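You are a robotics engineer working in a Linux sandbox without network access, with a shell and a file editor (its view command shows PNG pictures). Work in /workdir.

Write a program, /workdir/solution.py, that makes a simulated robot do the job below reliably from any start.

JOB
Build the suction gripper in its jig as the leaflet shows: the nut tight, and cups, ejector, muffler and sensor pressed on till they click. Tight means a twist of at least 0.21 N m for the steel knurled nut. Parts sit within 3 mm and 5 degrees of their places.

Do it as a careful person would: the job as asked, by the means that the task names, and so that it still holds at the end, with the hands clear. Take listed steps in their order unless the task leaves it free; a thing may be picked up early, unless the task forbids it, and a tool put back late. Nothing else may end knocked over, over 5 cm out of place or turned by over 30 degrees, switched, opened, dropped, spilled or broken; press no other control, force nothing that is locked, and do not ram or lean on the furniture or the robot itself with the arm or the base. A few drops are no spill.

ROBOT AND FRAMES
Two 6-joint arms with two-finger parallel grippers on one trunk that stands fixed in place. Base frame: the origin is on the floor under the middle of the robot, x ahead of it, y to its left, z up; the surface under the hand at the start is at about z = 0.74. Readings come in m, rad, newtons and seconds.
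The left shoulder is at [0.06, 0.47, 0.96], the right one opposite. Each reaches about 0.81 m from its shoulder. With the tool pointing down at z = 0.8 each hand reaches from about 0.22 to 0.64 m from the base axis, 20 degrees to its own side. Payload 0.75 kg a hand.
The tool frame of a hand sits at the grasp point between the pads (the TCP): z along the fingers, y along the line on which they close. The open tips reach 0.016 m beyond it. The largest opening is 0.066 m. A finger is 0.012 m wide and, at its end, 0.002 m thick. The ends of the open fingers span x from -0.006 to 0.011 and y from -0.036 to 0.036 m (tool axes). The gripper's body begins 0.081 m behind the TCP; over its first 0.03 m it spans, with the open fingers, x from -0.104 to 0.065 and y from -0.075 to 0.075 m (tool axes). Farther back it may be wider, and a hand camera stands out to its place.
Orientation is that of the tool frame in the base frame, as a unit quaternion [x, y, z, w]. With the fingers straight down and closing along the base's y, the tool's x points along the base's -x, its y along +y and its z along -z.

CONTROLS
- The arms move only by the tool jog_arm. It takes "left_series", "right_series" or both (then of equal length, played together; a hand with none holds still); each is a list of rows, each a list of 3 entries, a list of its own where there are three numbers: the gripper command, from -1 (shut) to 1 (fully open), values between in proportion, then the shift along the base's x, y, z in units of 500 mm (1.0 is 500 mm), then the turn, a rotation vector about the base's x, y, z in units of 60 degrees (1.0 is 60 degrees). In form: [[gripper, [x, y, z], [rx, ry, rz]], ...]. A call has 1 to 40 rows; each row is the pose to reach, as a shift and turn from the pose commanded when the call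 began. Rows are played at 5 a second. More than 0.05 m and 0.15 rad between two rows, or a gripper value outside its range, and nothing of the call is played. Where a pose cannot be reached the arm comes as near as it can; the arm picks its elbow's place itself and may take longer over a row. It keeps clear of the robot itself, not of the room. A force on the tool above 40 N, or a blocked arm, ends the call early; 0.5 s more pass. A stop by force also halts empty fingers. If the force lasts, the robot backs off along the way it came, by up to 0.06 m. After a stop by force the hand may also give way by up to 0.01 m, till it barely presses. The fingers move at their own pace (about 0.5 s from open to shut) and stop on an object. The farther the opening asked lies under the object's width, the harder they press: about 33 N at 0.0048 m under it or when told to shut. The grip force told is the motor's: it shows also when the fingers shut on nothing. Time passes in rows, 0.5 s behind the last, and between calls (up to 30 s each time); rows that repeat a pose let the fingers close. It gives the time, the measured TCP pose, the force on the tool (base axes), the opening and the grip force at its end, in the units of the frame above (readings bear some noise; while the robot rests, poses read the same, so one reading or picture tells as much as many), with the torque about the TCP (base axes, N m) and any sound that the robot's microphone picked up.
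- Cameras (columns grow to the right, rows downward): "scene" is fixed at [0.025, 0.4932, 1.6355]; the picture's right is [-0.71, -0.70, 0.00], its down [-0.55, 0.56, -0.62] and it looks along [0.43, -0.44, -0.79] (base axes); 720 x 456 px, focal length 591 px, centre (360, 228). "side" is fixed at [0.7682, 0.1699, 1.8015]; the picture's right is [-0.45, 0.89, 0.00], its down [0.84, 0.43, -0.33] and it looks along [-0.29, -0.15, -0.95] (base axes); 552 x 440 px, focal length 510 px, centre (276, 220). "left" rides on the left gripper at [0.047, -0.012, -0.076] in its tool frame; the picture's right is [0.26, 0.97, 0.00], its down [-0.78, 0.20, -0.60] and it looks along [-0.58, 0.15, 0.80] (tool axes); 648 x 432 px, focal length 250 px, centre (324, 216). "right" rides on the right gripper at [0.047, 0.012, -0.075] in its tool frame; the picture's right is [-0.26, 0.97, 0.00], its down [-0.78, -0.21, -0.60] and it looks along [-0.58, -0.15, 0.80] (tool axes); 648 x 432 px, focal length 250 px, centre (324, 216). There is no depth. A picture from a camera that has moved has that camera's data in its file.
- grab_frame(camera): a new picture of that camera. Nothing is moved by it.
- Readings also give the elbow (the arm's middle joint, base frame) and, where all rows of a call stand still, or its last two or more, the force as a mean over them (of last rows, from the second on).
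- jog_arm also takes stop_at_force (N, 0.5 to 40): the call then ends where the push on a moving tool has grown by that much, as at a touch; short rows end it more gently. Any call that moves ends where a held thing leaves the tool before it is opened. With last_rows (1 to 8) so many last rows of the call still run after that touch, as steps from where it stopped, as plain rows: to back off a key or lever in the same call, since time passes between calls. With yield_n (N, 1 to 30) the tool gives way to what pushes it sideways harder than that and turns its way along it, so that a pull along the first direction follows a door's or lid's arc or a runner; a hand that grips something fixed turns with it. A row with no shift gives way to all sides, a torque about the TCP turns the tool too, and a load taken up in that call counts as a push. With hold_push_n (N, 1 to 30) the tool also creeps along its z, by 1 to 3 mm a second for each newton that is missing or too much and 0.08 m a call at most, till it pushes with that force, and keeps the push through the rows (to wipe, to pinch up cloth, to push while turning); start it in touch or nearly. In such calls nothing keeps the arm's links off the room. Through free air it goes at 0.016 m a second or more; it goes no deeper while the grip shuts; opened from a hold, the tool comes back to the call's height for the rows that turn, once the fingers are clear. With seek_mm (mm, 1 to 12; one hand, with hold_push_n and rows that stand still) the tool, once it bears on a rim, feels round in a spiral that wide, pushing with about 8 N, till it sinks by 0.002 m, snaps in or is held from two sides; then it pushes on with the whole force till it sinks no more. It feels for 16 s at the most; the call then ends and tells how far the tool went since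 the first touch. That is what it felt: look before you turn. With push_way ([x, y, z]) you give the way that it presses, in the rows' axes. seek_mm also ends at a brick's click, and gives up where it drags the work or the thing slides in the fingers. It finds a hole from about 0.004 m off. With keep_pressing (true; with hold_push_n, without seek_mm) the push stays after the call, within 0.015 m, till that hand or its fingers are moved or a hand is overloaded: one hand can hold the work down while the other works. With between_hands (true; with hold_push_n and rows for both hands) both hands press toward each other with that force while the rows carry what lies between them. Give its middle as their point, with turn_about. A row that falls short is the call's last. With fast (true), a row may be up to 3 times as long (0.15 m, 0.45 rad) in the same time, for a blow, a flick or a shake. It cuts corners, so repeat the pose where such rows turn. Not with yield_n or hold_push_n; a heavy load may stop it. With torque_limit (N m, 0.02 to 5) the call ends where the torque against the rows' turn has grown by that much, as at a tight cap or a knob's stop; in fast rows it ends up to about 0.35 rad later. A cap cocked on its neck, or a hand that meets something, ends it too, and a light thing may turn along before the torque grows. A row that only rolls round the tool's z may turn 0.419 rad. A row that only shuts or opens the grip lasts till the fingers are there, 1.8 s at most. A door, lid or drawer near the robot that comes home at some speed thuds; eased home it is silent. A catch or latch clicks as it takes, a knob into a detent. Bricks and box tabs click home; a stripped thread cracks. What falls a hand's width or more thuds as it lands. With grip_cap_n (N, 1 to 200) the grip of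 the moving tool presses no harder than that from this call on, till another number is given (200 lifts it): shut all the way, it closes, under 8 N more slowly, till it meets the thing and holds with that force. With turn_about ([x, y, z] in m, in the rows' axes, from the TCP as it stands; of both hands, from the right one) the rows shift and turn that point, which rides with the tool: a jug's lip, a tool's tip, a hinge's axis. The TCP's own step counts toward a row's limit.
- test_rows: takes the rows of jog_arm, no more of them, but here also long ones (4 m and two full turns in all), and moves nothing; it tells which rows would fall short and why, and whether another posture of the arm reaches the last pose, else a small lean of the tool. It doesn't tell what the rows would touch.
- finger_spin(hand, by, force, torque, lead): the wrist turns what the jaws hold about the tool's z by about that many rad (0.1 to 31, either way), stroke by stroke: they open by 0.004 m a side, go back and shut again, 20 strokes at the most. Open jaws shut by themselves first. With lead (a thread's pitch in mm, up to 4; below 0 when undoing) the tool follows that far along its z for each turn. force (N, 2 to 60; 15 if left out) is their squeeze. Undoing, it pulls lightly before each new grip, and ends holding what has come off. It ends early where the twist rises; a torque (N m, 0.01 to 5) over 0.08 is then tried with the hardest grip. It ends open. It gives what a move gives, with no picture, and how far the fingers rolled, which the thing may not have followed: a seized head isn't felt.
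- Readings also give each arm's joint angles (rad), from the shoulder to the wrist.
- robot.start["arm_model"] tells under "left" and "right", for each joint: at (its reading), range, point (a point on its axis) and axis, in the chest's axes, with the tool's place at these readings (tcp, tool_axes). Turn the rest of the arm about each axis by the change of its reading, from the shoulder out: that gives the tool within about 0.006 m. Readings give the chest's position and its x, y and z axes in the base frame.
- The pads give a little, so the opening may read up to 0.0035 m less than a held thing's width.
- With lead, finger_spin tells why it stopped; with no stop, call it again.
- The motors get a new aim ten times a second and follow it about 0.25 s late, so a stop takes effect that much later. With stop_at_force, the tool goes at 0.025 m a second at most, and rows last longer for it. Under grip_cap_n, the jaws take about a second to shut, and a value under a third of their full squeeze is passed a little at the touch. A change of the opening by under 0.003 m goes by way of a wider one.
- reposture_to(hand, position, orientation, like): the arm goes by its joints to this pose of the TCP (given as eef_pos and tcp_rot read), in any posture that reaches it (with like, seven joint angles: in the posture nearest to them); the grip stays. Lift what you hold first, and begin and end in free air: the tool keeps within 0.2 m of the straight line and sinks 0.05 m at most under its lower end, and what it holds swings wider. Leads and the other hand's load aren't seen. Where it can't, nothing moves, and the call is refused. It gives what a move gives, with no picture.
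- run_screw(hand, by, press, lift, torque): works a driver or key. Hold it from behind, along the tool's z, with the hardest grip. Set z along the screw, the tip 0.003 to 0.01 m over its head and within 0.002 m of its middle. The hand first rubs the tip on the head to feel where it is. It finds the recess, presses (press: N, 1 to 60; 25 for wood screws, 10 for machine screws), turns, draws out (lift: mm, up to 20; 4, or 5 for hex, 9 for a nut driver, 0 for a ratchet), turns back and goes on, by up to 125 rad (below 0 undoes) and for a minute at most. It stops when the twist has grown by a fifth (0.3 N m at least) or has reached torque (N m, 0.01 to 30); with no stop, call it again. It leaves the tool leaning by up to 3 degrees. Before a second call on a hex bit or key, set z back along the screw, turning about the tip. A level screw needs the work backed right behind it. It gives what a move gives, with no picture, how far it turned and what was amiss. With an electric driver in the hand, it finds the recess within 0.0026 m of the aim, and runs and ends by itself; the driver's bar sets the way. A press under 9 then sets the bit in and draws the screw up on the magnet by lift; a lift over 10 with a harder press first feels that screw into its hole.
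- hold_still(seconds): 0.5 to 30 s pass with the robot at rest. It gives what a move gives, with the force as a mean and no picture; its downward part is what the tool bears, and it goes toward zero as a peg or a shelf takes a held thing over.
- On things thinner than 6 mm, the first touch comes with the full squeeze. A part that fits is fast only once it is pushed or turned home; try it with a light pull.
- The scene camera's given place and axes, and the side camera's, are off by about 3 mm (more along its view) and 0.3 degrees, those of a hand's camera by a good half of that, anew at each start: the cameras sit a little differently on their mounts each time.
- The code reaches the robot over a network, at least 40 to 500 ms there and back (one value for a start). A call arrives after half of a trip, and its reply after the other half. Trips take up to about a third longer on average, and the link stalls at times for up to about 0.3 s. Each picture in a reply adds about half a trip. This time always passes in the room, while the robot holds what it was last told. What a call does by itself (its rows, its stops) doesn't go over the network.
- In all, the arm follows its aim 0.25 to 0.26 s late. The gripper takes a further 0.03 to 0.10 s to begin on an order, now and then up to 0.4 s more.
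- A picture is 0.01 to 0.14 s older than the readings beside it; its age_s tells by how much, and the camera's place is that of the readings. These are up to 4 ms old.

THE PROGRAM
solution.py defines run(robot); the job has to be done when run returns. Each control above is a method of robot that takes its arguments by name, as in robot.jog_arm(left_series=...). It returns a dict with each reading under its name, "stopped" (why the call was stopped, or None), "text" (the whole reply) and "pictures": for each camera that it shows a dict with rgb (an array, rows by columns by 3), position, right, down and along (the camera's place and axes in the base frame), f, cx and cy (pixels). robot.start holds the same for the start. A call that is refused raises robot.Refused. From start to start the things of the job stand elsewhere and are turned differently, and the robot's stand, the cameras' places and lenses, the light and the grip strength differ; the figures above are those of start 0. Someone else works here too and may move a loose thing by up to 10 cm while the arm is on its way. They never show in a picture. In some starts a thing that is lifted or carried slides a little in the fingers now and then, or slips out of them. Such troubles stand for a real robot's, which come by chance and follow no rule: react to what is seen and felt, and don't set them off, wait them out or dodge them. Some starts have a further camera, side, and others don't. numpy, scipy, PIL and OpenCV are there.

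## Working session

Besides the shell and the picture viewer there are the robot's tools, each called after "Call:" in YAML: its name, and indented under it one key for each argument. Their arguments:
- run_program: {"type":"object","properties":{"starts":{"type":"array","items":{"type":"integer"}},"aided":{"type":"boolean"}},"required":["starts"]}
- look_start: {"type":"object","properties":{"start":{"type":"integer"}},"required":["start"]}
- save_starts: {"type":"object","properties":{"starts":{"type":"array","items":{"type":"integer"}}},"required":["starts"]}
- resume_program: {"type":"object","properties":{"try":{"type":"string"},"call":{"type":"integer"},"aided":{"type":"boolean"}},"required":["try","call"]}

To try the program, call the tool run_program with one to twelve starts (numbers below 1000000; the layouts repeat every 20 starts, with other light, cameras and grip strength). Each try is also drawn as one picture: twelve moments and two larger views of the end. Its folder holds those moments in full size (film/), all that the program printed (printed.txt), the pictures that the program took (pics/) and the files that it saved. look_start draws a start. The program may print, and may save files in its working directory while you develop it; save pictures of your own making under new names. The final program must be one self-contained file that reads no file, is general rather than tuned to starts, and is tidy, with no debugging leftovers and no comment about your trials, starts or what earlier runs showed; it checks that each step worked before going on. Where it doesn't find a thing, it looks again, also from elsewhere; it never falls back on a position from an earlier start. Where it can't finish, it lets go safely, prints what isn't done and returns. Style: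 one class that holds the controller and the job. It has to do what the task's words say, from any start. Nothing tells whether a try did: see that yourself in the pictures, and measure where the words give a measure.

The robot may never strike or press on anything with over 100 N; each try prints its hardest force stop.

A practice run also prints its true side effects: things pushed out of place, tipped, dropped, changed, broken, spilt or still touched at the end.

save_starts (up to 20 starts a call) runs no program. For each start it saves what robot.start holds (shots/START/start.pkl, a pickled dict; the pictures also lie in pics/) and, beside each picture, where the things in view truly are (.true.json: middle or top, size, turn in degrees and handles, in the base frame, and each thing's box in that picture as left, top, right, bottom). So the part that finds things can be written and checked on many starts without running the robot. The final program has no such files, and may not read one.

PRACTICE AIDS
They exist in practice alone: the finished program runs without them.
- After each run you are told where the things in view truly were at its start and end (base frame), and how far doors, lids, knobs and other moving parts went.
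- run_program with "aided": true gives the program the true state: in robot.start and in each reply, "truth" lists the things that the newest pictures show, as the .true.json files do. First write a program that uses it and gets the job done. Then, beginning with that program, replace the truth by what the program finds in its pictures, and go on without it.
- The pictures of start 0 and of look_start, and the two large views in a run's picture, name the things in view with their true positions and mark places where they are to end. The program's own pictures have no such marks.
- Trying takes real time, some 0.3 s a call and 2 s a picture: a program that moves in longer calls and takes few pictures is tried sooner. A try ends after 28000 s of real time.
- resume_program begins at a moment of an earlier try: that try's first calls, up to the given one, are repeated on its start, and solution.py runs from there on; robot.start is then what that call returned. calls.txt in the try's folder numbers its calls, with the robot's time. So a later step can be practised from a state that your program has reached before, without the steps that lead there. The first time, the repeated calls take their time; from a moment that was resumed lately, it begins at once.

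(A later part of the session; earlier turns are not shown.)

```bash
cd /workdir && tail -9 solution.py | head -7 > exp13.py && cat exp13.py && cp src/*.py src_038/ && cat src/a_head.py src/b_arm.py
```

```text
def job(b):
    step=Dev.do_step; survey=Dev.survey; k=[0]
    def do_step(s,*a): step(s,*a); k[0]+=1; s.todo=k[0]+1; s.checkpoint(f'{k[0]}')
    def do_survey(s): survey(s); s.todo=1; s.checkpoint('0')
    Dev.do_step=do_step; Dev.survey=do_survey
    b.build(); print('steps',k[0],'catches',b.catches)
"""Builds the suction gripper in its jig, in the order of the leaflet.

The arms are soft and their readings are off by degrees, so every grasp and every insertion is steered by the
hand's own camera: models of the jig and the parts are fitted to the edges in its pictures.
"""
import contextlib
import itertools
from types import SimpleNamespace

import cv2
import numpy as np
from scipy.spatial import ConvexHull
from scipy.spatial.transform import Rotation

MM = 1e-3
DEG = np.pi / 180
UP = np.array([0.0, 0.0, 1.0])


# ---------------------------------------------------------------- poses (4 x 4 matrices)

def rot_x(a):
    return np.array([[1, 0, 0], [0, np.cos(a), -np.sin(a)], [0, np.sin(a), np.cos(a)]])


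def rot_y(a):
    return np.array([[np.cos(a), 0, np.sin(a)], [0, 1, 0], [-np.sin(a), 0, np.cos(a)]])


def rot_z(a):
    return np.array([[np.cos(a), -np.sin(a), 0], [np.sin(a), np.cos(a), 0], [0, 0, 1]])


def pose(position=(0, 0, 0), axes=None):
    T = np.eye(4)
    T[:3, 3] = position
    if axes is not None:
        T[:3, :3] = axes
    return T


def upright(position, yaw=0.0):
    return pose(position, rot_z(yaw))


def inverse(T):
    return pose(-T[:3, :3].T @ T[:3, 3], T[:3, :3].T)


def moved(T, points):
    return np.asarray(points) @ T[:3, :3].T + T[:3, 3]


def shifted(T, shift):
    return pose(T[:3, 3] + shift, T[:3, :3])


def rotation_vector(R):
    return Rotation.from_matrix(R).as_rotvec()


def twist_pose(twist):
    return pose(twist[:3], Rotation.from_rotvec(twist[3:]).as_matrix())


def twist_between(A, B):
    """Shift and turn from pose A to pose B, in A's axes."""
    D = inverse(A) @ B
    return np.r_[D[:3, 3], rotation_vector(D[:3, :3])]


def yaw_of(T):
    return np.arctan2(T[1, 0] - T[0, 1], T[0, 0] + T[1, 1])


def lean_of(T):
    return np.arccos(np.clip(T[2, 2], -1, 1))


def wrapped(angle, period=2 * np.pi):
    return (angle + period / 2) % period - period / 2


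def unit(v):
    return v / (np.linalg.norm(v, axis=-1, keepdims=True) + 1e-12)


def spread(shift_mm, turn_deg):
    """Covariance of a pose from its standard deviations: one number or three for each."""
    return np.diag(np.r_[np.ones(3) * shift_mm * MM, np.ones(3) * turn_deg * DEG] ** 2)


# ---------------------------------------------------------------- an arm, in the base's axes from its shoulder

UPPER_ARM, FOREARM, HAND = np.array([0.05955, 0.0, 0.3]), 0.3, 0.1998
JOINT_RANGE = np.array([[-3.0, -1.8, 0.05, -3.0, -1.8, -3.0], [3.0, 1.2, 3.0, 3.0, 2.15, 3.0]])
STIFFNESS = np.array([43.0, 265.0, 227.0, 78.0, 37.0, 10.4])
JOINT_SIGNS = {"left": np.array([-1, 1, 1, -1, 1, -1]), "right": np.ones(6)}
SHOULDERS = {"left": np.array([0.06, 0.47, 0.0]), "right": np.array([0.06, -0.47, 0.0])}
GRIP_POINT = np.array([4.0, 0.0, 11.0]) * MM


def read_pose(reply, side):
    return pose(reply[f"{side}_eef_pos"], Rotation.from_quat(reply[f"{side}_tcp_rot"]).as_matrix())


def told_pose(picture):
    """A camera's pose as it goes by the readings."""
    axes = np.array([picture["right"], picture["down"], picture["along"]]).T
    return pose(picture["position"], Rotation.from_matrix(axes).as_matrix())


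def arm_pose(q):
    upper = rot_z(q[0]) @ rot_y(q[1])
    fore = upper @ rot_y(q[2] - np.pi / 2)
    axes = fore @ rot_x(q[3]) @ rot_y(q[4]) @ rot_x(q[5]) @ rot_y(np.pi / 2)
    return pose(upper @ UPPER_ARM + FOREARM * fore[:, 0] + HAND * axes[:, 2], axes)


def wrist_place(T):
    return T[:3, 3] - HAND * T[:3, 2]


def arm_joints(T, roll=0.0):
    """The joint angles for a tool pose; of the wrist's two postures the one nearer to the given forearm roll."""
    wrist, upper = wrist_place(T), np.linalg.norm(UPPER_ARM)
    crook = np.arctan2(UPPER_ARM[0], UPPER_ARM[2])
    bend = np.arccos(np.clip((wrist @ wrist - upper ** 2 - FOREARM ** 2) / (2 * upper * FOREARM), -1, 1))
    waist = np.arctan2(wrist[1], wrist[0])
    shoulder = (np.arctan2(np.hypot(wrist[0], wrist[1]), wrist[2]) - crook
                - np.arctan2(FOREARM * np.sin(bend), upper + FOREARM * np.cos(bend)))
    M = (rot_z(waist) @ rot_y(shoulder + bend + crook - np.pi / 2)).T @ T[:3, :3] @ rot_y(-np.pi / 2)
    q = np.array([waist, shoulder, bend + crook, np.arctan2(M[1, 0], -M[2, 0]), np.arccos(np.clip(M[0, 0], -1, 1)),
                  np.arctan2(M[0, 1], M[0, 2])])
    if abs(wrapped(q[3] - roll)) > np.pi / 2:
        q[3:] = wrapped(q[3] + np.pi), -q[4], wrapped(q[5] + np.pi)
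    return q


def in_range(q):
    return np.all((q > JOINT_RANGE[0]) & (q < JOINT_RANGE[1]))


def slopes_of(function, x):
    """How a pose shifts and turns (in its own axes) with each of the numbers that it depends on."""
    T = function(x)
    return np.array([twist_between(T, function(x + 1e-5 * step)) for step in np.eye(len(x))]).T / 1e-5


def weight_levers(q):
    """How far the weight that the shoulder, the elbow and the wrist's pitch bear stands out from them (m)."""
    elbow = (rot_y(q[1]) @ UPPER_ARM)[0]
    wrist = FOREARM * np.sin(q[1] + q[2])
    hand = rot_y(q[1] + q[2] - np.pi / 2) @ rot_x(q[3]) @ rot_y(q[4])
    return np.array([0, 0.9 * elbow + 0.55 * wrist + 0.025 * hand[0, 0], 0.55 * wrist + 0.025 * hand[0, 0], 0,
                     0.1 * (hand[0, 0] * hand[1, 1] - hand[1, 0] * hand[0, 1]), 0])


def hand_pose(point, heading, tilt):
    """The hand with its grip on a point, the jaws closing level, the fingers leaning toward the heading."""
    axes = rot_z(heading) @ rot_y(np.pi - tilt)
    return pose(point - axes @ GRIP_POINT, axes)


def camera_mount(side):
    mirror = 1 if side == "left" else -1
    axes = rot_z(-mirror * 14.87 * DEG) @ rot_y(-36.63 * DEG) @ rot_z(np.pi / 2)
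    return pose(np.array([47.0, -12.5 * mirror, -75.0]) * MM, axes)


# What the readings leave out: the joints' zeros and their bending under weight, the stand's place against the jig,
# and two twists of the hand, one that stays and one that comes and goes with the posture.
ERROR_SPREAD = np.r_[0.014, 0.014, 0.02, 0.035, 0.03, 0.04, 0.02, 0.04, 0.1, 0.015, 0.015, 0.002, 2.5 * DEG,
                     [1 * MM] * 3, [0.2 * DEG] * 3, [1 * MM] * 3, [0.25 * DEG] * 3]
PASSING = slice(19, 25)
WORK_MIDDLE = np.array([0.53, 0.0, 0.0])


def stand_of(arm, errors):
    return upright(WORK_MIDDLE + errors[9:12], errors[12]) @ pose(arm.shoulder - WORK_MIDDLE)


def joint_errors(q, errors):
    return errors[:6] + weight_levers(q) * np.r_[0, errors[6:8], 0, errors[8], 0]


def true_pose(arm, q, errors=None):
    errors = arm.errors if errors is None else errors
    return stand_of(arm, errors) @ arm_pose(q + joint_errors(q, errors)) @ twist_pose(errors[13:19] + errors[PASSING])


def from_shoulder(arm, T):
    twist = twist_pose(arm.errors[13:19] + arm.errors[PASSING])
    return inverse(stand_of(arm, arm.errors)) @ T @ inverse(twist)


def joints_for(arm, T, roll=0.0):
    """The readings at which the hand truly has this pose."""
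    q = arm_joints(from_shoulder(arm, T), roll)
    return q - joint_errors(q - joint_errors(q, arm.errors), arm.errors)


def sag_of(q):
    """How far the resting joints lie beyond their aim when friction holds none of their load."""
    return weight_levers(q) * np.array([0, 0.074, 0.038, 0, 0.09, 0])


def drag_of(sag):
    """How far the aim must lead a joint to keep it moving against its friction."""
    return np.array([2.6, 8.5 + 430 * sag[1], 6.5, 2.5, 4, 3]) * 1e-3


def backed_off(T, distance):
    """The hand drawn back midway between straight up and along its fingers, which keeps the grip point in view."""
    return shifted(T, distance * unit(UP - T[:3, 2]))
```

```bash
cd /workdir && sed -n 1,400p src/f_builder.py
```

```text
# ---------------------------------------------------------------- the job

def handling(width, grip, entries, force=4.0, weight=0.0, holes=((0, 0),), spare=None):
    """How wide a part is where it is held and where that is, the heights above its seat at which it meets a guide
    (mm), its weight where that counts (N) and the places that have to find their guides. A fallen part may offer a
    spare hold: width, place and the heading of the hand."""
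    return SimpleNamespace(width=width * MM, grip=np.array(grip) * MM, entries=np.array(entries) * MM, force=force,
                           weight=weight, holes=np.array([(x, y, 0) for x, y in holes]) * MM,
                           slack=min(3, entries[-1] / 2) * MM, spare=spare)


def tipped(*leans, turn=rot_y):
    return [turn(lean * DEG) for lean in leans]


def stands(T):
    return lean_of(T) < 25 * DEG


def middle_of(part, T):
    return moved(T, (SKINS[part.name].min(0) + SKINS[part.name].max(0)) / 2)


def could_rest(part, T, floor):
    """Whether a part at a pose lies in one of the ways that it can on a level face, or has something to lean on."""
    leans = np.array([0] + [lean_of(rest) for rest in FALLEN[part.name]])
    around = np.array([(x, y, 0) for x in (-4, 4) for y in (-4, 4)]) * MM
    heights = floor(moved(T, SKINS[part.name])[:, None] + around)
    return np.abs(leans - lean_of(T)).min() < 10 * DEG or np.ptp(heights) > 2 * MM


def twins(T, period, step=15 * DEG):
    """The poses that are as good as this one for a part that looks alike each period of a turn (0: at any turn)."""
    return [T @ upright((0, 0, 0), yaw) for yaw in np.arange(0, FULL_TURN - 0.01, period or step)]


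def grasps_of(part, T, floor):
    """Poses of the hand in the axes of a part that rests at T: from above if it stands, else from all round. The
    fingertips stay off what it rests on."""
    how, grasps = HANDLING[part.name], []
    headings = {0: [0], FULL_TURN: [0, np.pi]}.get(part.period, np.arange(0, 360, 15) * DEG)
    holds = [(how.grip, how.width, headings if stands(T) else [0, np.pi])]
    if how.spare and not stands(T):
        width, grip, heading = how.spare
        holds.append((np.array(grip) * MM, width * MM, [heading * DEG, heading * DEG + np.pi]))
    for grip, width, headings in holds:
        jaws, nearly_shut = fingers(width + 0.014), fingers(width + 0.004)
        tips = np.array([(x, side * (width / 2 + gap), 16 * MM)
                         for x in (-MM, 9 * MM) for side in (1, -1) for gap in (0, 8 * MM)])
        for tilt in (np.arange(10, 51, 4) if stands(T) else np.arange(-180, 180, 5)) * DEG:
            for hand in (T @ hand_pose(grip, heading, tilt) for heading in headings):
                lift = (floor(moved(hand, tips)) - moved(hand, tips)[:, 2]).max() + 1.5 * MM
                hand = shifted(hand, lift * UP * (0 < lift < 6 * MM))
                if stands(T) or (hand[2, 2] < -0.45 and abs(hand[2, 1]) < 0.3
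                                 and gap_to(nearly_shut, hand, moved(T, SKINS[part.name])) > 0):
                    grasps.append(SimpleNamespace(hand=inverse(T) @ hand, width=width, jaws=jaws))
    return grasps


def lookouts_from(near):
    return sorted({near, *LOOKOUTS}, key=lambda spot: np.hypot(spot[0] - near[0], spot[1] - near[1]))


FULL_TURN = 2 * np.pi
HANDLING = {
    "flange": handling(40, (0, 0, 27), [8], weight=1.3, spare=(56, (0, 0, 15), 0)),
    "stem": handling(16, (0, 0, 17), [10]),
    "frame": handling(28, (-35, -90, 6), [40, 20], 2.0, 2.7, STEM_PLACES),
    "nut": handling(31.6, (0, 0, 10), [3.5], weight=0.8),
    "ejector": handling(24, (0, 0, 16), [7], spare=(49.6, (-6.2, 0, 16), 90)),
    "sensor": handling(26, (0, 0, 15), [7], spare=(36, (0, 0, 15), 90)),
    "muffler": handling(15, (0, 0, 30), [12]),
    "sleeve": handling(17.8, (0, 0, 13), [32]),
    "cup": handling(30, (0, 0, 23), [12]),
}
# The leaflet's steps: a part, what it sits on, and where in that thing's axes (mm). The nut is set on its thread.
LEAFLET = ([("flange", "jig", (0, 0, 10))] + [("stem", "jig", (*at, 22)) for at in STEM_PLACES]
           + [("frame", "jig", (0, 0, 44)), ("nut", "jig", (0, 0, 60.5)), ("ejector", "frame", (0, 52, 8)),
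              ("sensor", "frame", (0, -52, 8)), ("muffler", "ejector", (6, 0, 13))]
           + [(name, "jig", (*at, z)) for name, z in (("sleeve", 52), ("cup", 72)) for at in STEM_PLACES])
NUT_HOME, NUT_TILT, STROKE, TIGHT = 52 * MM, 32 * DEG, 45 * DEG, 0.21
HANDOVER_COST = 4
CLICKING = ("ejector", "sensor", "muffler", "cup")
LOOKS_ALIKE = {"flange": 0, "nut": 0, "stem": 0, "sleeve": 0, "cup": 0, "muffler": 0, "holder": np.pi / 2}
# The ways in which a part may lie when it has fallen.
FALLEN = {"flange": tipped(90, 122), "stem": tipped(92), "frame": [], "nut": tipped(90, 180), "muffler": tipped(90),
          "ejector": tipped(90, 180) + tipped(90, -90, turn=rot_x), "sleeve": tipped(90), "cup": tipped(71, 85, 180),
          "sensor": tipped(90, -90, 180) + tipped(90, -90, turn=rot_x)}
SKINS = {name: skin(shape) for name, shape in SHAPES.items()}
BENCH = ((0.22, 0.715), (-0.62, 0.62))
FREE_SPOTS = [(0.38, 0.0), (0.36, 0.14), (0.36, -0.14)]
LOOKOUTS = [(0.53, 0.02), (0.55, 0.33), (0.43, -0.2), (0.61, -0.22), (0.53, -0.38), (0.42, 0.2), (0.64, 0.2),
            (0.42, 0.45), (0.65, 0.45), (0.4, -0.4), (0.66, -0.42), (0.33, 0.0), (0.32, 0.25), (0.32, -0.25)]
FULL_OPENING = 0.066
SCATTER = np.array([0.5, 1.2, 1.8, 1.5, 1.3, 2]) * 1e-3


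class GripperBuilder:
    """Steers the two arms by their cameras and builds the gripper."""

    def __init__(self, robot):
        self.robot = robot
        self.things = []
        self.views = {}
        self.jig = None
        self.clicked = False
        self.catches = 0
        self.left, self.right = self.arms = [self.new_arm(side) for side in ("left", "right")]
        self.take_readings(robot.start)
        for arm in self.arms:
            arm.aim = self.aim_for(arm, arm.q)

    def new_arm(self, side):
        hand, start = body([], np.eye(4), name="hand"), self.robot.start
        return SimpleNamespace(side=side, shoulder=SHOULDERS[side] + start["chest position"], hand=hand,
                               told_mount=inverse(read_pose(start, side)) @ told_pose(start["pictures"][side]),
                               camera=body([], camera_mount(side), parent=hand), bulk=hand_body(side), load=None,
                               errors=np.zeros(len(ERROR_SPREAD)), doubt=np.diag(ERROR_SPREAD ** 2), q=None, aim=None,
                               bias=np.zeros(6), last_look=None, opening=None, jaws=FULL_OPENING, parked=False,
                               sure=False)

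    def other(self, arm):
        return self.right if arm is self.left else self.left

    # ------------------------------------------------------------ moving

    def listen(self, reply):
        """Keeps count of the catches that hold: one takes with a snap or a click, and springs open with a pop."""
        sounds = " ".join(line.partition("heard:")[2] for line in reply["text"].splitlines())
        taken = sounds.count("snap") + sounds.count("click")
        self.clicked |= taken > 0
        self.catches += taken - sounds.count("pop")

    def take_readings(self, reply):
        self.reply = reply
        self.listen(reply)
        for arm in self.arms:
            joints = np.delete(reply[f"{arm.side}_joint angles"], 2) * JOINT_SIGNS[arm.side]
            self.note_pose(arm, read_pose(reply, arm.side), joints)
            opening = reply[f"{arm.side}_opening"]
            if arm.opening is None or abs(opening - arm.opening) > 0.25 * MM:
                arm.opening, arm.hand.shape = opening, fingers(opening)

    def note_pose(self, arm, T, joints):
        """Merges a reading of the tool's pose with one of the joints: each is rounded, in its own way."""
        weights = np.repeat([8, 0.85], 3)
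        J = slopes_of(arm_pose, joints) * weights[:, None]
        miss = twist_between(arm_pose(joints), shifted(T, -arm.shoulder)) * weights
        arm.q = joints + np.linalg.solve(J.T @ J + np.eye(6), J.T @ miss)
        arm.hand.T = true_pose(arm, arm.q)

    def jog(self, arm, aims, **limits):
        """Plays joint aims as rows. Tells whether all of them were played."""
        arm.parked = False
        steps = [arm.aim]
        for aim in aims:
            step = twist_between(arm_pose(steps[-1]), arm_pose(aim))
            count = int(max(np.linalg.norm(step[:3]) / 0.04, np.linalg.norm(step[3:]) / 0.12)) + 1
            steps += list(np.linspace(steps[-1], aim, count + 1)[1:])
        for first in range(1, len(steps), 40):
            start, rows = arm_pose(arm.aim), []
            for T in map(arm_pose, steps[first:first + 40]):
                rows.append([float(2 * arm.jaws / FULL_OPENING - 1), ((T[:3, 3] - start[:3, 3]) / 0.5).tolist(),
                             (rotation_vector(T[:3, :3] @ start[:3, :3].T) / (60 * DEG)).tolist()])
            self.take_readings(self.robot.jog_arm(**{f"{arm.side}_series": rows}, **limits))
            arm.aim = steps[first:first + 40][-1]
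            text = self.reply["text"]
            whole = not (self.reply["stopped"] or "out of reach" in text or "short by" in text)
            if not whole:
                arm.aim, arm.sure = self.aim_for(arm, arm.q), False
                break
        if arm.load and (arm.opening < 0.3 * arm.grasp.width or "left the tool" in self.reply["text"]):
            part, arm.load = arm.load, None
            self.leave(part, placed(part), 5)
            raise LookupError(f"the {part.name} slipped out of the fingers")
        return whole

    def set_jaws(self, arm, opening):
        arm.jaws = float(np.clip(opening, 0, FULL_OPENING))
        self.jog(arm, [arm.aim] * 3)

    def give(self, arm, q):
        """How far the joints yield to each newton that acts on the load along x, y and z."""
        return arm_pose(q)[:3, :3] @ slopes_of(lambda q: arm_pose(q) @ pose(arm.load.T[:3, 3]), q)[:3] / STIFFNESS

    def aim_for(self, arm, q, way=0.0):
        """The aim under which the joints rest at q, or come to it while they move one way or the other."""
        sag = sag_of(q)
        if arm.load and HANDLING[arm.load.name].weight:
            sag = sag - HANDLING[arm.load.name].weight * self.give(arm, q)[2]
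        return q - sag - arm.bias + way * drag_of(sag)

    def relax(self, arm):
        """Takes the strain off the joints, so that they stay where they are."""
        self.jog(arm, np.linspace(arm.aim, self.aim_for(arm, arm.q), 3)[1:])

    def glide(self, arm, goal, pitch=0.02, relax=True):
        """Goes straight to a pose."""
        start, path = arm.hand.T, [arm.q]
        turn = rotation_vector(start[:3, :3].T @ goal[:3, :3])
        count = int(max(np.linalg.norm(goal[:3, 3] - start[:3, 3]) / pitch, np.linalg.norm(turn) / 0.1)) + 1
        for share in np.arange(1, count + 1) / count:
            T = shifted(start @ twist_pose(np.r_[0, 0, 0, share * turn]), share * (goal[:3, 3] - start[:3, 3]))
            path.append(joints_for(arm, T, path[-1][3]))
        return self.follow(arm, path, relax)

    def aims_along(self, arm, path):
        """The aims for a path of joint angles, each joint's leading it by its friction."""
        aims, way, turned_at = [], np.zeros(6), path[0]
        for q, ahead in zip(path, path[1:] + path[-1:]):
            way = np.where(np.abs(ahead - turned_at) > 0.0005, np.sign(ahead - turned_at), way)
            turned_at = np.where(way * (ahead - turned_at) > 0, ahead, turned_at)
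            aims.append(self.aim_for(arm, q, way))
        return [(arm.aim + aims[0]) / 2, *aims]

    def follow(self, arm, path, relax=True):
        aims = self.aims_along(arm, path)
        whole = self.jog(arm, [*aims, *(np.linspace(aims[-1], self.aim_for(arm, path[-1]), 3) if relax else aims[-1:])])
        if whole and relax:
            arm.bias = np.clip(arm.bias + 0.35 * np.clip(arm.q - path[-1], -0.008, 0.008), -0.012, 0.012)
        return whole

    def short_step(self, arm, goal, points, upward=1.3 * MM):
        """The step of the joints that brings points of the hand to their places. Each joint that moves adds its own
        scatter, while friction holds the others still, so only those are moved that are worth it."""
        def error(q):
            T = true_pose(arm, q)
            shifts = (moved(T, points) - moved(goal, points)) / [0.5 * MM, 0.5 * MM, upward] / len(points) ** 0.5
            return np.r_[shifts.ravel(), twist_between(goal, T)[3:] / (0.9 * DEG)]

        miss = -error(arm.q)
        J = np.array([error(arm.q + 1e-5 * step) + miss for step in np.eye(6)]).T / 1e-5
        scatter = np.c_[np.diag(SCATTER), np.linalg.pinv(slopes_of(arm_pose, arm.q))[:, :3] * 0.4 * MM]
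        choices = []
        for code in range(1, 64):
            used = np.array([code >> k & 1 for k in range(6)], bool)
            step = np.zeros(6)
            step[used] = np.linalg.solve(J[:, used].T @ J[:, used] + np.eye(used.sum()) / 0.1 ** 2, J[:, used].T @ miss)
            choices.append((np.sum((miss - J @ step) ** 2) + np.sum((J[:, used] @ scatter[used]) ** 2), step))
        return min(choices, key=lambda choice: choice[0])[1]

    def nudge(self, arm, goal, points):
        return self.follow(arm, list(np.linspace(arm.q, arm.q + self.short_step(arm, goal, points), 3)))

    def reached(self, arm, goal, points, beside, above):
        offsets = moved(arm.hand.T, points) - moved(goal, points)
        return np.hypot(*offsets.T[:2]).max() < beside and np.abs(offsets[:, 2]).max() < above

    def settle(self, arm, goal, points, beside, above=1.5 * MM):
        for _ in range(4):
            if self.reached(arm, goal, points, beside, above):
                return
            self.nudge(arm, goal, points)

    def regain_aim(self, arm):
        """Orders the arm's pose outright, in free air: rows only count from an aim, and a stop changes that."""
        aim = self.aim_for(arm, arm.q)
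        T = shifted(arm_pose(aim), arm.shoulder)
        try:
            self.take_readings(self.robot.reposture_to(
                hand=arm.side, position=T[:3, 3].tolist(), like=np.insert(aim * JOINT_SIGNS[arm.side], 2, 0).tolist(),
                orientation=Rotation.from_matrix(T[:3, :3]).as_quat().tolist()))
        except self.robot.Refused:
            return
        arm.aim, arm.sure = aim, not self.reply["stopped"]

    def travel(self, arm, goal):
        """Goes to a pose, as high as it takes to pass over everything."""
        cloud = self.obstacles(arm.load)
        start = arm.hand.T
        for level in min(start[2, 3], goal[2, 3]) + np.arange(0, 0.25, 0.015):
            ends = [self.within_reach(arm, shifted(T, max(0, level - T[2, 3]) * UP)) for T in (start, goal)]
            path = np.linspace(joints_for(arm, ends[0], arm.q[3]), joints_for(arm, ends[1]), 14)
            if all(min(self.gaps(arm, true_pose(arm, q), cloud)) > 0.02 for q in path):
                break
        if level > start[2, 3] + 2 * MM:
            self.glide(arm, ends[0], relax=False)
        if not arm.sure:
            self.regain_aim(arm)
        count = int(max(np.abs(path[-1] - path[0]) / [0.05, 0.06, 0.08, 0.12, 0.12, 0.12])) + 2
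        self.follow(arm, list(np.linspace(arm.q, path[-1], count)))
        if level > goal[2, 3] + 2 * MM:
            self.glide(arm, goal)

    def within_reach(self, arm, T):
        wrist = wrist_place(from_shoulder(arm, T))
        excess = np.hypot(wrist[0], wrist[1]) - np.sqrt(0.594 ** 2 - wrist[2] ** 2)
        return shifted(T, -max(0, excess) * unit(wrist * [1, 1, 0]))

    def heading_to(self, arm, point):
        return np.arctan2(point[1] - arm.shoulder[1], point[0] - arm.shoulder[0])

    def parking_place(self, arm):
        return np.array([0.36, 0.92 * arm.shoulder[1], TABLE + 0.2])

    def park(self, arm):
        if not arm.parked:
            self.travel(arm, hand_pose(self.parking_place(arm), 0, 0))
            arm.parked = True

    # ------------------------------------------------------------ planning

    def obstacles(self, *left_out):
        clouds = [moved(placed(b), SKINS[b.name]) for b in self.things if not any(rides_on(b, o) for o in left_out)]
        return np.vstack(clouds + [np.zeros((0, 3))])

    def gaps(self, arm, T, cloud, jaws=None):
        """The room round the fingers with their load, and round the rest of the hand."""
        cloud = cloud[np.sum((cloud - moved(T, [0, 0, -0.05])) ** 2, axis=1) < 0.26 ** 2]
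        tips = gap_to(jaws or arm.hand.shape, T, cloud)
        if arm.load and not jaws:
            tips = min(tips, gap_to(arm.load.shape, T @ arm.load.T, cloud))
        corners = moved(from_shoulder(arm, T), np.vstack([part.corners for part in arm.bulk]))
        platform = np.maximum(corners[:, 0] - 0.16, corners[:, 2] + 0.125).min()
        return tips, min(gap_to(arm.bulk, T, cloud), platform - 0.01)

    def strain(self, arm, T, cloud, jaws, limit=np.inf):
        """A cost of working at a pose and of coming up to it: tilt, tight reach, a straight wrist, little room."""
        poses = [backed_off(T, distance) for distance in (0, 0.02, 0.05)]
        reach = max(np.linalg.norm(wrist_place(from_shoulder(arm, there))) - 0.002 * k for k, there in enumerate(poses))
        cost = (max(0, reach - 0.5) / 0.045) ** 2 + (max(0, reach - 0.565) / 0.018) ** 2
        cost += ((np.pi - lean_of(T)) / (40 * DEG)) ** 2
        if reach > 0.592 or cost > limit:
            return np.inf
        joints = np.array([joints_for(arm, there) for there in poses])
        cost += (max(0, 0.35 - joints[:, 4].min()) / 0.15) ** 2 + joints[0, 3] ** 2 + 0.5 * joints[0, 5] ** 2
        if not in_range(joints) or joints[:, 4].min() < 0.1 or cost > limit:
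            return np.inf
        tips, bulk = np.min([self.gaps(arm, there, cloud, jaws) for there in poses], axis=0)
        if tips < 0.5 * MM or bulk < 2.5 * MM:
            return np.inf
        return cost + (max(0, 0.016 - bulk) / 0.005) ** 2 + (max(0, 0.004 - tips) / 0.002) ** 2

    def can_reach(self, arm, T):
        q = joints_for(arm, T, arm.q[3])
        return np.linalg.norm(wrist_place(from_shoulder(arm, T))) < 0.597 and q[4] > 0.05 and in_range(q)

    def easiest(self, arm, poses, grasp, cloud, limit=np.inf):
        """Of some poses of a part, the one that suits a grasp best, and its cost."""
        best = (np.inf, None)
        for T in poses:
            cost = self.strain(arm, T @ grasp.hand, cloud, grasp.jaws, min(limit, best[0]))
            best = (cost, T) if cost < best[0] else best
        return best

    def plan(self, part, start, goals):
        """The easiest way for either arm to take a part from a pose to one of some others."""
        cloud, best = self.obstacles(part), SimpleNamespace(cost=np.inf)
        starts = twins(start, 0) if part.period == 0 and abs(start[2, 2]) > 0.9 else [start]
        for grasp in grasps_of(part, start, relief(self.apart_from(part))):
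            for arm in self.arms:
                first, here = self.easiest(arm, starts, grasp, cloud, best.cost)
                if first < best.cost:
                    second, there = self.easiest(arm, goals, grasp, cloud, best.cost - first)
                    if first + second < best.cost:
                        best = SimpleNamespace(cost=first + second, arm=arm, grasp=grasp, start=here, goal=there)
        return best

    def route(self, part, seats):
        """The first move on the easiest way to a seat: straight there, or to where the other hand can take over. A
        fallen part is turned upright in one move or two, and first laid elsewhere where that helps."""
        start, spots = placed(part), self.free_spots(part)
        if stands(start):
            goals, enough, rests = seats, HANDOVER_COST + 2, self.ways_to_lay(part, np.eye(3), spots[:1], 30 * DEG)
        else:
            lean = 0 if lean_of(start) < 105 * DEG else 45 * DEG if part.name == "flange" else 90 * DEG
            goals, enough = self.ways_to_lay(part, rot_y(lean), spots, 15 * DEG), 3 * HANDOVER_COST
            rests = self.ways_to_lay(part, start[:3, :3], spots, 45 * DEG)
        best = self.plan(part, start, goals)
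        best.final = stands(start)
        if best.cost > enough:
            choices = [[T] for T in rests]
            if stands(start) and part.period == 0:
                choices = [twins(rests[0], 0)]
            for first in sorted((self.plan(part, start, poses) for poses in choices), key=lambda plan: plan.cost):
                if first.cost + HANDOVER_COST + 1 < best.cost:
                    first.cost += HANDOVER_COST + self.plan(part, first.goal, goals).cost
                    first.final = False
                    best = min(best, first, key=lambda plan: plan.cost)
        return best

    def free_spots(self, part):
        """Places on the table with room round them; both hands reach the first."""
        cloud, spots = self.obstacles(part), []
        for middle in FREE_SPOTS:
            shifts = np.array([(x, y) for x in np.arange(-0.06, 0.061, 0.01) for y in np.arange(-0.1, 0.11, 0.01)])
            room = np.array([np.hypot(*(cloud[:, :2] - middle - shift).T).min() for shift in shifts])
            best = np.argmax(np.minimum(room, 0.075) - 0.3 * np.hypot(*shifts.T))
            spots.append(np.array([*(middle + shifts[best]), TABLE]))
        return spots

    def ways_to_lay(self, part, axes, spots, step):
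        """The poses of a part that has these axes, turned on in steps, and rests on whatever is at some spots."""
        floor, poses = relief(self.apart_from(part)), []
        for spot in spots:
            for T in twins(pose(), 0, step):
                T = T @ pose(axes=axes)
                place = spot - middle_of(part, T)
```

```bash
cd /workdir && sed -n 400,780p src/f_builder.py
```

```text
                place = spot - middle_of(part, T)
                poses.append(pose([*place[:2], resting_height(part.shape, T[:3, :3], place, floor)], T[:3, :3]))
        return poses

    def plan_shove(self, part):
        """The easiest stroke of the shut fingertips that pushes a part toward more room: arm, start and end."""
        T, floor, shut = placed(part), relief(self.apart_from(part)), fingers(0)
        clouds, own = (self.obstacles(), self.obstacles(part)), moved(T, SKINS[part.name])
        ways, target = [rot_z(a)[:, 0] for a in np.arange(0, 360, 20) * DEG], moved(T, HANDLING[part.name].grip)
        ring, best = np.array(ways), (np.inf, None, None, None)
        for way in ways:
            on_the_way = T[:3, 3] + np.outer([0.015, 0.03], way)
            if resting_height(part.shape, T[:3, :3], on_the_way, floor).max() > T[2, 3] + 3 * MM:
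                continue
            around = floor(target + 0.03 * way + np.vstack([0.025 * ring, 0.04 * ring]))
            crowding = 30 * np.mean(around > own[:, 2].min() + 3 * MM)
            for behind in np.arange(14, 60, 6) * MM:
                stroke = target + np.outer(np.linspace(-behind, 0.02, 9), way)
                stroke[:, 2] = floor(stroke[:, None] + 6 * MM * ring).max() + 9 * MM
                if stroke[0, 2] > own[:, 2].max() + 4 * MM:
                    continue
                for arm in self.arms:
                    for turn, tilt in itertools.product(np.array([-40, 0, 40]) * DEG, np.array([10, 25, 40]) * DEG):
                        ends = [hand_pose(stroke[k], self.heading_to(arm, target) + turn, tilt) for k in (0, -1)]
                        cost = crowding + 50 * behind
                        for end, cloud in zip(ends, clouds):
                            cost += self.strain(arm, end, cloud, shut, best[0] - cost) if cost < best[0] else 0
                        best = min(best, (cost, arm, *ends), key=lambda plan: plan[0])
        return best[1:]

    # ------------------------------------------------------------ seeing

    def picture(self, arm):
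        reply = self.robot.grab_frame(camera=arm.side)
        picture = reply["pictures"][arm.side]
        self.listen(reply)
        self.note_pose(arm, told_pose(picture) @ inverse(arm.told_mount), arm.q)
        return make_view(picture, arm.camera)

    def family(self, thing):
        return [thing] + [b for b in self.things if b is not thing and rides_on(b, thing)]

    def apart_from(self, thing):
        return [b for b in self.things if not rides_on(b, thing)]

    def calibrate_camera(self, arm):
        """Finds how the camera sits on the hand from where it sees the fingertips, against a background that shows
        them well."""
        fits, arm.camera.cov = [], spread(2, 0.17)
        for turn in np.array([55, 20, -20, -55]) * DEG * np.sign(arm.shoulder[1]):
            self.travel(arm, hand_pose(self.parking_place(arm), turn, 0))
            sightings, arm.camera.T = [], camera_mount(arm.side)
            for opening in (0.036, FULL_OPENING):
                self.set_jaws(arm, opening)
                view = self.picture(arm)
                sightings.append((view, finger_edges(view, arm.hand, arm.opening)))
            refine(sightings, [arm.camera], [arm.camera.T], (5, 5, 4, 3, 2, 1.5, 1, 0.8, 0.7, 0.7))
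            fits.append((np.mean([support(edges)[0] for _, edges in sightings]), arm.camera.T))
            if fits[-1][0] > 0.8:
                break
        arm.camera.T = max(fits, key=lambda fit: fit[0])[1]

    def look(self, arm, *things, view=None):
        """Corrects the poses of the hand and of these things by a picture. Tells whether it shows all of them."""
        view, hand = view or self.picture(arm), arm.hand
        J = self.doubt_hand(arm)
        expected, scene = hand.T, self.things + [hand]
        for thing in things:
            thing.T = thing.prior
        anchors = [b for b in self.things if rides_on(b, self.jig) and not any(rides_on(b, t) for t in things)]
        anchored = bool(anchors) and visible_edges(view, anchors, scene).weight.sum() > 25
        if anchored and align(view, anchors, [hand], scene) < 0.35:
            hand.T, anchored = expected, False
        steady = anchored
        for thing in things:
            loose = not steady and not rides_on(thing, hand)
            before = hand.T
            if thing.parent is hand:
                self.track(view, thing, scene)
            else:
                align(view, self.family(thing), [thing] + [hand] * loose, scene)
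            thing.seen = self.evidence(view, thing, scene) > 0.33
            steady |= loose and thing.seen
            if not thing.seen:
                thing.T, hand.T = thing.prior, before
        seen = [thing for thing in things if thing.seen]
        shown = (anchors if anchored else []) + [b for b in self.things if any(rides_on(b, thing) for thing in seen)]
        if shown:
            for _ in range(2):
                view.edges = visible_edges(view, shown, scene)
                cov = refine([(view, view.edges)], [hand] + seen, [expected] + [b.prior for b in seen], (1, 0.7, 0.7))
            gain = arm.doubt @ J.T @ np.linalg.inv(hand.cov)
            arm.errors = arm.errors + gain @ twist_between(expected, hand.T)
            arm.doubt = arm.doubt - gain @ (hand.cov - cov[:6, :6]) @ gain.T
            hand.T = true_pose(arm, arm.q)
        for thing in seen:
            if thing.parent is None or thing.parent is hand:
                thing.prior = thing.T
        return len(seen) == len(things)

    def track(self, view, part, scene):
        """Finds the load in the fingers: where it was, unless the picture speaks plainly for a slide."""
        fits = []
        for shift_mm, turn_deg, slide_mm, count in ((0.6, 1.2, 0, 2), (0.8, 6, 4, 8)):
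            part.T, part.cov = part.prior, held_spread(part.prior, shift_mm, turn_deg)
            part.cov[:3, :3] += np.outer(placed(part)[2, :3], placed(part)[2, :3]) * (slide_mm * MM) ** 2
            align(view, [part], [part], scene, count)
            refine([(view, visible_edges(view, [part], scene))], [part], [part.prior], (1, 0.7, 0.7))
            fits.append((self.evidence(view, part, scene), part.T))
        (stayed, part.T), (slid, T) = fits
        if slid > max(stayed + 0.04, 0.33):
            part.T = part.prior = T
        part.cov = held_spread(part.prior, 0.6, 1.2)

    def doubt_hand(self, arm):
        """Lets what was learned at the last look fade with the way gone since, and gives the hand its covariance."""
        fade = np.ones(len(ERROR_SPREAD))
        if arm.last_look is not None:
            fade[PASSING] = np.exp(-np.linalg.norm(arm.q - arm.last_look) - 0.02)
        arm.errors, arm.last_look = arm.errors * fade, arm.q
        arm.doubt = arm.doubt * np.outer(fade, fade) + np.diag(ERROR_SPREAD ** 2 * (1 - fade ** 2))
        J = slopes_of(lambda errors: true_pose(arm, arm.q, errors), arm.errors)
        arm.hand.T, arm.hand.cov = true_pose(arm, arm.q), J @ arm.doubt @ J.T
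        return J

    def evidence(self, view, thing, scene, wary=False):
        """From 0 to 1, how well a picture bears out the edges and the colours of a thing where it is thought to be.
        If wary, edges that the rest of the scene explains do not count."""
        bodies = self.family(thing)
        edges = visible_edges(view, bodies, scene)
        colours, thing.shown = resemblance(view, bodies, scene)
        if edges.weight.sum() < 3:
            return 0.0
        _, pixels, normals, _ = edge_pixels(view, edges)
        offset, strength = nearest_edges(view, edges, pixels, normals, np.full(len(pixels), 1.3))
        edges.match = strength ** 2 / (strength ** 2 + 0.035 ** 2) * np.exp(-0.5 * (offset / 0.9) ** 2)
        if wary:
            edges.match[runs_along(view, edges, scene)] *= 0.2
        return support(edges)[0] * colours ** 0.5

    def overlook(self, arm, spot, turn=0.0, tilt=12 * DEG, distance=0.31):
        """Goes to where the camera has a spot in plain view; if that is near the shoulder, from right above."""
        self.park(self.other(arm))
        spot, cloud = np.r_[spot, TABLE][:3], self.obstacles()
        tilt = min(tilt, (np.hypot(*(spot - arm.shoulder)[:2]) - 0.3) / distance - 17 * DEG)
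        axes = hand_pose(spot, self.heading_to(arm, spot) + turn, tilt)[:3, :3]
        for further in np.arange(0, 0.11, 0.02):
            eye = spot - (distance + further) * axes @ np.array([-0.29, 0, 0.957])
            goal = self.within_reach(arm, pose(eye - axes @ arm.camera.T[:3, 3], axes))
            if min(self.gaps(arm, goal, cloud, fingers(FULL_OPENING))) > 0.02:
                break
        arm.jaws = FULL_OPENING
        self.travel(arm, goal)

    def view_at(self, spot, *stance):
        """A picture of a spot, by the nearer hand, that keeps the pose from which it was taken."""
        arm = self.left if spot[1] > -0.02 else self.right
        self.overlook(arm, spot, *stance)
        view = self.picture(arm)
        self.look(arm, view=view)
        view.hand = body(arm.hand.shape, arm.hand.T, arm.hand.cov)
        view.camera = body([], arm.camera.T, parent=view.hand)
        return view

    def view_of(self, spot):
        if spot not in self.views:
            self.views[spot] = self.view_at(spot)
        return self.views[spot]

    def match(self, view, thing, area, level=None, count=3):
        """Poses for a thing in a picture with their merits, the best first: upright at a level, or lying in any way
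        on whatever is there."""
        bodies, period = self.family(thing), LOOKS_ALIKE.get(thing.name, FULL_TURN)
        known, results, before = self.apart_from(thing), [], view.hand.T
        hidden = covered(view, known, 0.045 if level is None else np.inf) | covered(view, [view.hand])
        floor = relief(known) if level is None else lambda points: np.full(points.shape[:-1], level)
        rests = [np.eye(3)] + (FALLEN[thing.name] if level is None else [])
        poses = [T for _, T in likely_poses(view, bodies, rests, period, area, hidden, floor, count)[:8]]
        if thing.seat is not None and all(low < at < high for at, (low, high) in zip(thing.seat[:2, 3], area)):
            poses.append(thing.seat)
        for T in poses:
            thing.T, thing.cov = T, resting_spread(T, period, 5, 5)
            align(view, bodies, [thing] + [view.hand] * (self.jig is None), known + [view.hand])
            merit = self.evidence(view, thing, known + [view.hand], wary=True)
            results.append((merit * min(1, thing.shown + 0.3), thing.T))
            view.hand.T = before
        return sorted(results, key=lambda result: -result[0])

    def find(self, thing, near, level=TABLE):
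        """Searches the bench for an upright thing, from a point outward, till it is plainly seen."""
        best = (0.0, None)
        for spot in lookouts_from(near):
            best = max([best, *self.match(self.view_of(spot), thing, BENCH, level)], key=lambda result: result[0])
            if best[0] > 0.55:
                break
        if best[0] < 0.4:
            raise RuntimeError(f"the {thing.name} was not found")
        self.leave(thing, best[1], 5)

    def fit_to_views(self, views, part, T, sink_mm, lean_deg):
        """Fits a part to two pictures, from its pose in the first, which leaves its distance open. Gives its merit,
        how much outline it explains, and its pose."""
        known, hand = self.apart_from(part), views[1].hand
        before, sight = hand.T, unit(moved(inverse(T), placed(views[0].camera)[:3, 3]))
        part.T, part.cov = T, resting_spread(T, part.period, 1.5, 3, 0.3, lean_deg)
        part.cov[:3, :3] += np.outer(sight, sight) * (sink_mm * MM) ** 2
        align(views[1], [part], [part], known + [hand])
        for doubts in ((2, 1.5, 1), (1, 0.7, 0.7)):
            sightings = [(view, visible_edges(view, [part], known + [view.hand])) for view in views]
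            refine(sightings, [part, hand], [T, before], doubts)
        merits, shown = np.array([(self.evidence(view, part, known + [view.hand], wary=True), part.shown)
                                  for view in views]).T
        hand.T = before
        explained = sum(np.prod(support(edges)) for _, edges in sightings if len(edges.points))
        return merits @ shown / max(shown.sum(), 1), explained, part.T

    def identify(self, views, part, point):
        """How a part lies near a point, from two close pictures: its merit and its pose. It may lean on something."""
        fits, area = [(0, 0.0, None)], [(middle - 0.025, middle + 0.025) for middle in point[:2]]
        floor = relief(self.apart_from(part))
        for pair in (views, views[::-1]):
            for _, T in self.match(pair[0], part, area, count=2)[:4]:
                for favour, sink_mm, lean_deg in ((1, 0.3, 0.3), (0.93, 8, 10)):
                    merit, explained, fitted = self.fit_to_views(pair, part, T, sink_mm, lean_deg)
                    if could_rest(part, fitted, floor):
                        fits.append((favour * merit * explained ** 0.4, merit, fitted))
        return max(fits, key=lambda fit: fit[0])[1:]

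    def search(self, part, expected):
        """Searches the bench for a part that may have fallen, and looks closely at what resembles it most; first where
        it is expected, if anywhere. A place counts for less each time that it has led to nothing."""
        def letdown(point):
            return 0.06 * sum(np.linalg.norm(point - other) < 0.02 for other in part.found_at)

        sure, best, followed = 0.48 if VIVID[part.shape[0].stuff] else 0.55, (0.4, None), []
        leads = [(1.0, middle_of(part, part.T))] * expected
        for spot in [None] * expected + lookouts_from((part.T[0, 3] - 0.04, part.T[1, 3])) + [None] * 3:
            if spot:
                leads += [(merit, middle_of(part, T)) for merit, T in self.match(self.view_of(spot), part, BENCH)]
            leads = [(merit, point) for merit, point in leads
                     if merit > 0.28 and all(np.linalg.norm(point - other) > 0.02 for other in followed)]
            if leads:
                followed.append(max(leads, key=lambda lead: lead[0] - letdown(lead[1]))[1])
                views = [self.view_at(followed[-1], turn * DEG, 20 * DEG, 0.21) for turn in (-30, 30)]
                merit, T = self.identify(views, part, followed[-1])
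                best = max(best, (merit - letdown(followed[-1]), T), key=lambda result: result[0])
            if best[0] > max(0.45, sure - 0.03 * (len(followed) - 1 + 2 * expected)):
                break
        if best[1] is None:
            raise RuntimeError(f"the {part.name} was not found")
        part.found_at.append(middle_of(part, best[1]))
        return best[1]

    def find_again(self, part, expected=False):
        """Searches for a part whose pose is not known: first for what it stood in, then for the part itself."""
        self.views, stand = {}, part.parent
        if stand is not None and not rides_on(stand, self.jig):
            self.find(stand, tuple(placed(stand)[:2, 3]))
            if self.shows(self.view_of(tuple(placed(part)[:2, 3])), part):
                return
        part.period = LOOKS_ALIKE.get(part.name, FULL_TURN)
        self.leave(part, self.ways_to_lay(part, placed(part)[:3, :3], [middle_of(part, placed(part))], FULL_TURN)[0], 5)
        self.things = self.apart_from(part)
        try:
            T = self.search(part, expected)
        finally:
            self.things.append(part)
        if part.period == 0 and abs(T[2, 2]) < 0.9:
            T = T @ upright((0, 0, 0), np.arctan2(-T[2, 1], -T[2, 0]))
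        self.leave(part, T, 4)

    def shows(self, view, part):
        """Whether a picture shows a part where it should be."""
        known = self.apart_from(part) + [view.hand]
        copy = body(part.shape, placed(part), resting_spread(placed(part), part.period, 4, 3))
        align(view, [copy], [copy], known)
        return self.evidence(view, copy, known) > 0.4

    def leave(self, thing, T, doubt_mm):
        """Notes that a thing rests loose at a pose."""
        loose = (1, 2) if lean_of(T) > 3 * DEG else ()
        self.attach(thing, None, T, resting_spread(T, LOOKS_ALIKE.get(thing.name, 1), doubt_mm, doubt_mm, *loose))

    def attach(self, thing, parent, T, cov):
        thing.parent, thing.T, thing.prior, thing.cov = parent, T, T, cov

    def add(self, name, parent=None, at=(0, 0, 0)):
        thing = body(SHAPES[name], np.eye(4), name=name)
        thing.period, thing.seat, thing.found_at = LOOKS_ALIKE.get(name, FULL_TURN), None, []
        self.attach(thing, parent, pose(np.array(at) * MM), spread([0.6, 0.6, 0.15], 0.2))
        self.things.append(thing)
        return thing

    def survey(self):
        for arm in self.arms:
            self.calibrate_camera(arm)
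        self.view_of(LOOKOUTS[0])
        jig = self.add("jig")
        self.find(jig, LOOKOUTS[0])
        self.jig, self.views = jig, {}
        jig.T = upright(np.r_[jig.T[:2, 3], TABLE], yaw_of(jig.T))
        for arm in self.arms:
            for turn, tilt, distance in ((0, 12, 0.3), (-35, 25, 0.22), (35, 25, 0.22)):
                self.overlook(arm, jig.T[:3, 3], turn * DEG, tilt * DEG, distance)
                self.look(arm)
        for name, near, level in (("frame", 3, 0.014), ("flange", 2, 0), ("holder", 4, 0), ("ejector", 2, 0),
                                  ("sensor", 4, 0), ("nut", 2, 0), ("tray", 1, 0)):
            self.view_of(LOOKOUTS[near])
            thing = self.add(name)
            if name == "holder":
                self.add("muffler", thing, (0, 0, 2))
            if name == "tray":
                for kind, x in (("stem", 60), ("sleeve", 0), ("cup", -60)):
                    for y in TRAY_COLUMNS:
                        self.add(kind, thing, (x, y, 8))
            self.find(thing, LOOKOUTS[near], TABLE + level)
            if name == "frame":
                self.leave(self.add("stand"), shifted(thing.T, -level * UP), 2)
        self.views = {}

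    def named(self, name):
        return [thing for thing in self.things if thing.name == name]

    # ------------------------------------------------------------ handling

    def look_at(self, arm, part):
        """Looks at a resting part, together with what it stands in."""
        chain = [part.parent, part] if part.parent not in (None, self.jig) else [part]
        return self.look(arm, *chain)

    def grip(self, part, plan):
        """Takes hold of a part. Tells whether the hand has it."""
        arm, grasp = plan.arm, plan.grasp
        self.park(self.other(arm))
        self.turn_over(part, inverse(placed(part)) @ plan.start)

        def hand():
            return placed(part) @ grasp.hand

        arm.jaws = FULL_OPENING
        self.travel(arm, backed_off(hand(), 0.075))
        if not self.look_at(arm, part):
            return False
        arm.jaws = min(FULL_OPENING, grasp.width + 0.014)
        self.glide(arm, backed_off(hand(), 0.022))
        if not self.look_at(arm, part):
            return False
        self.settle(arm, backed_off(hand(), 0.022), [GRIP_POINT], 2 * MM, 3 * MM)
        self.glide(arm, shifted(hand(), 0.5 * MM * UP), 0.005)
        self.look_at(arm, part)
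        self.settle(arm, hand(), [GRIP_POINT], 1.2 * MM, 1.2 * MM)
        self.set_jaws(arm, 0)
        if abs(arm.opening - grasp.width + 0.001) > 0.004:
            self.set_jaws(arm, grasp.width + 0.014)
            self.glide(arm, backed_off(arm.hand.T, 0.05))
            return False
        loose = (1, 2) if lean_of(placed(part)) > 3 * DEG else ()
        part.cov = resting_spread(placed(part), part.period == FULL_TURN, 1.2, 3, *loose)
        self.look_at(arm, part)
        held = inverse(arm.hand.T) @ placed(part)
        self.attach(part, arm.hand, held, held_spread(held, 0.6, 1.2))
        arm.load, arm.grasp, part.found_at = part, grasp, []
        return True

    def let_go(self, arm, parent, T, cov):
        part, arm.load = arm.load, None
        self.relax(arm)
        self.set_jaws(arm, arm.grasp.width + 0.012)
        self.attach(part, parent, T, cov)
        self.glide(arm, backed_off(arm.hand.T, 0.05), 0.012)

    def set_down(self, arm, goal):
        """Stands or lays the load on the table."""
        part = arm.load
        self.travel(arm, backed_off(goal @ inverse(part.T), 0.03))
        self.look(arm, part)
        self.glide(arm, shifted(goal, 5 * MM * UP) @ inverse(part.T), 0.01)
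        for depth in np.array([1.5, 3.5, 5.5]) * MM:
            self.bear(arm, self.sinking(arm, self.height_of(part, goal) + depth), 0)
            if self.height_of(part, goal) > 0.6 * MM - depth:
                break
```

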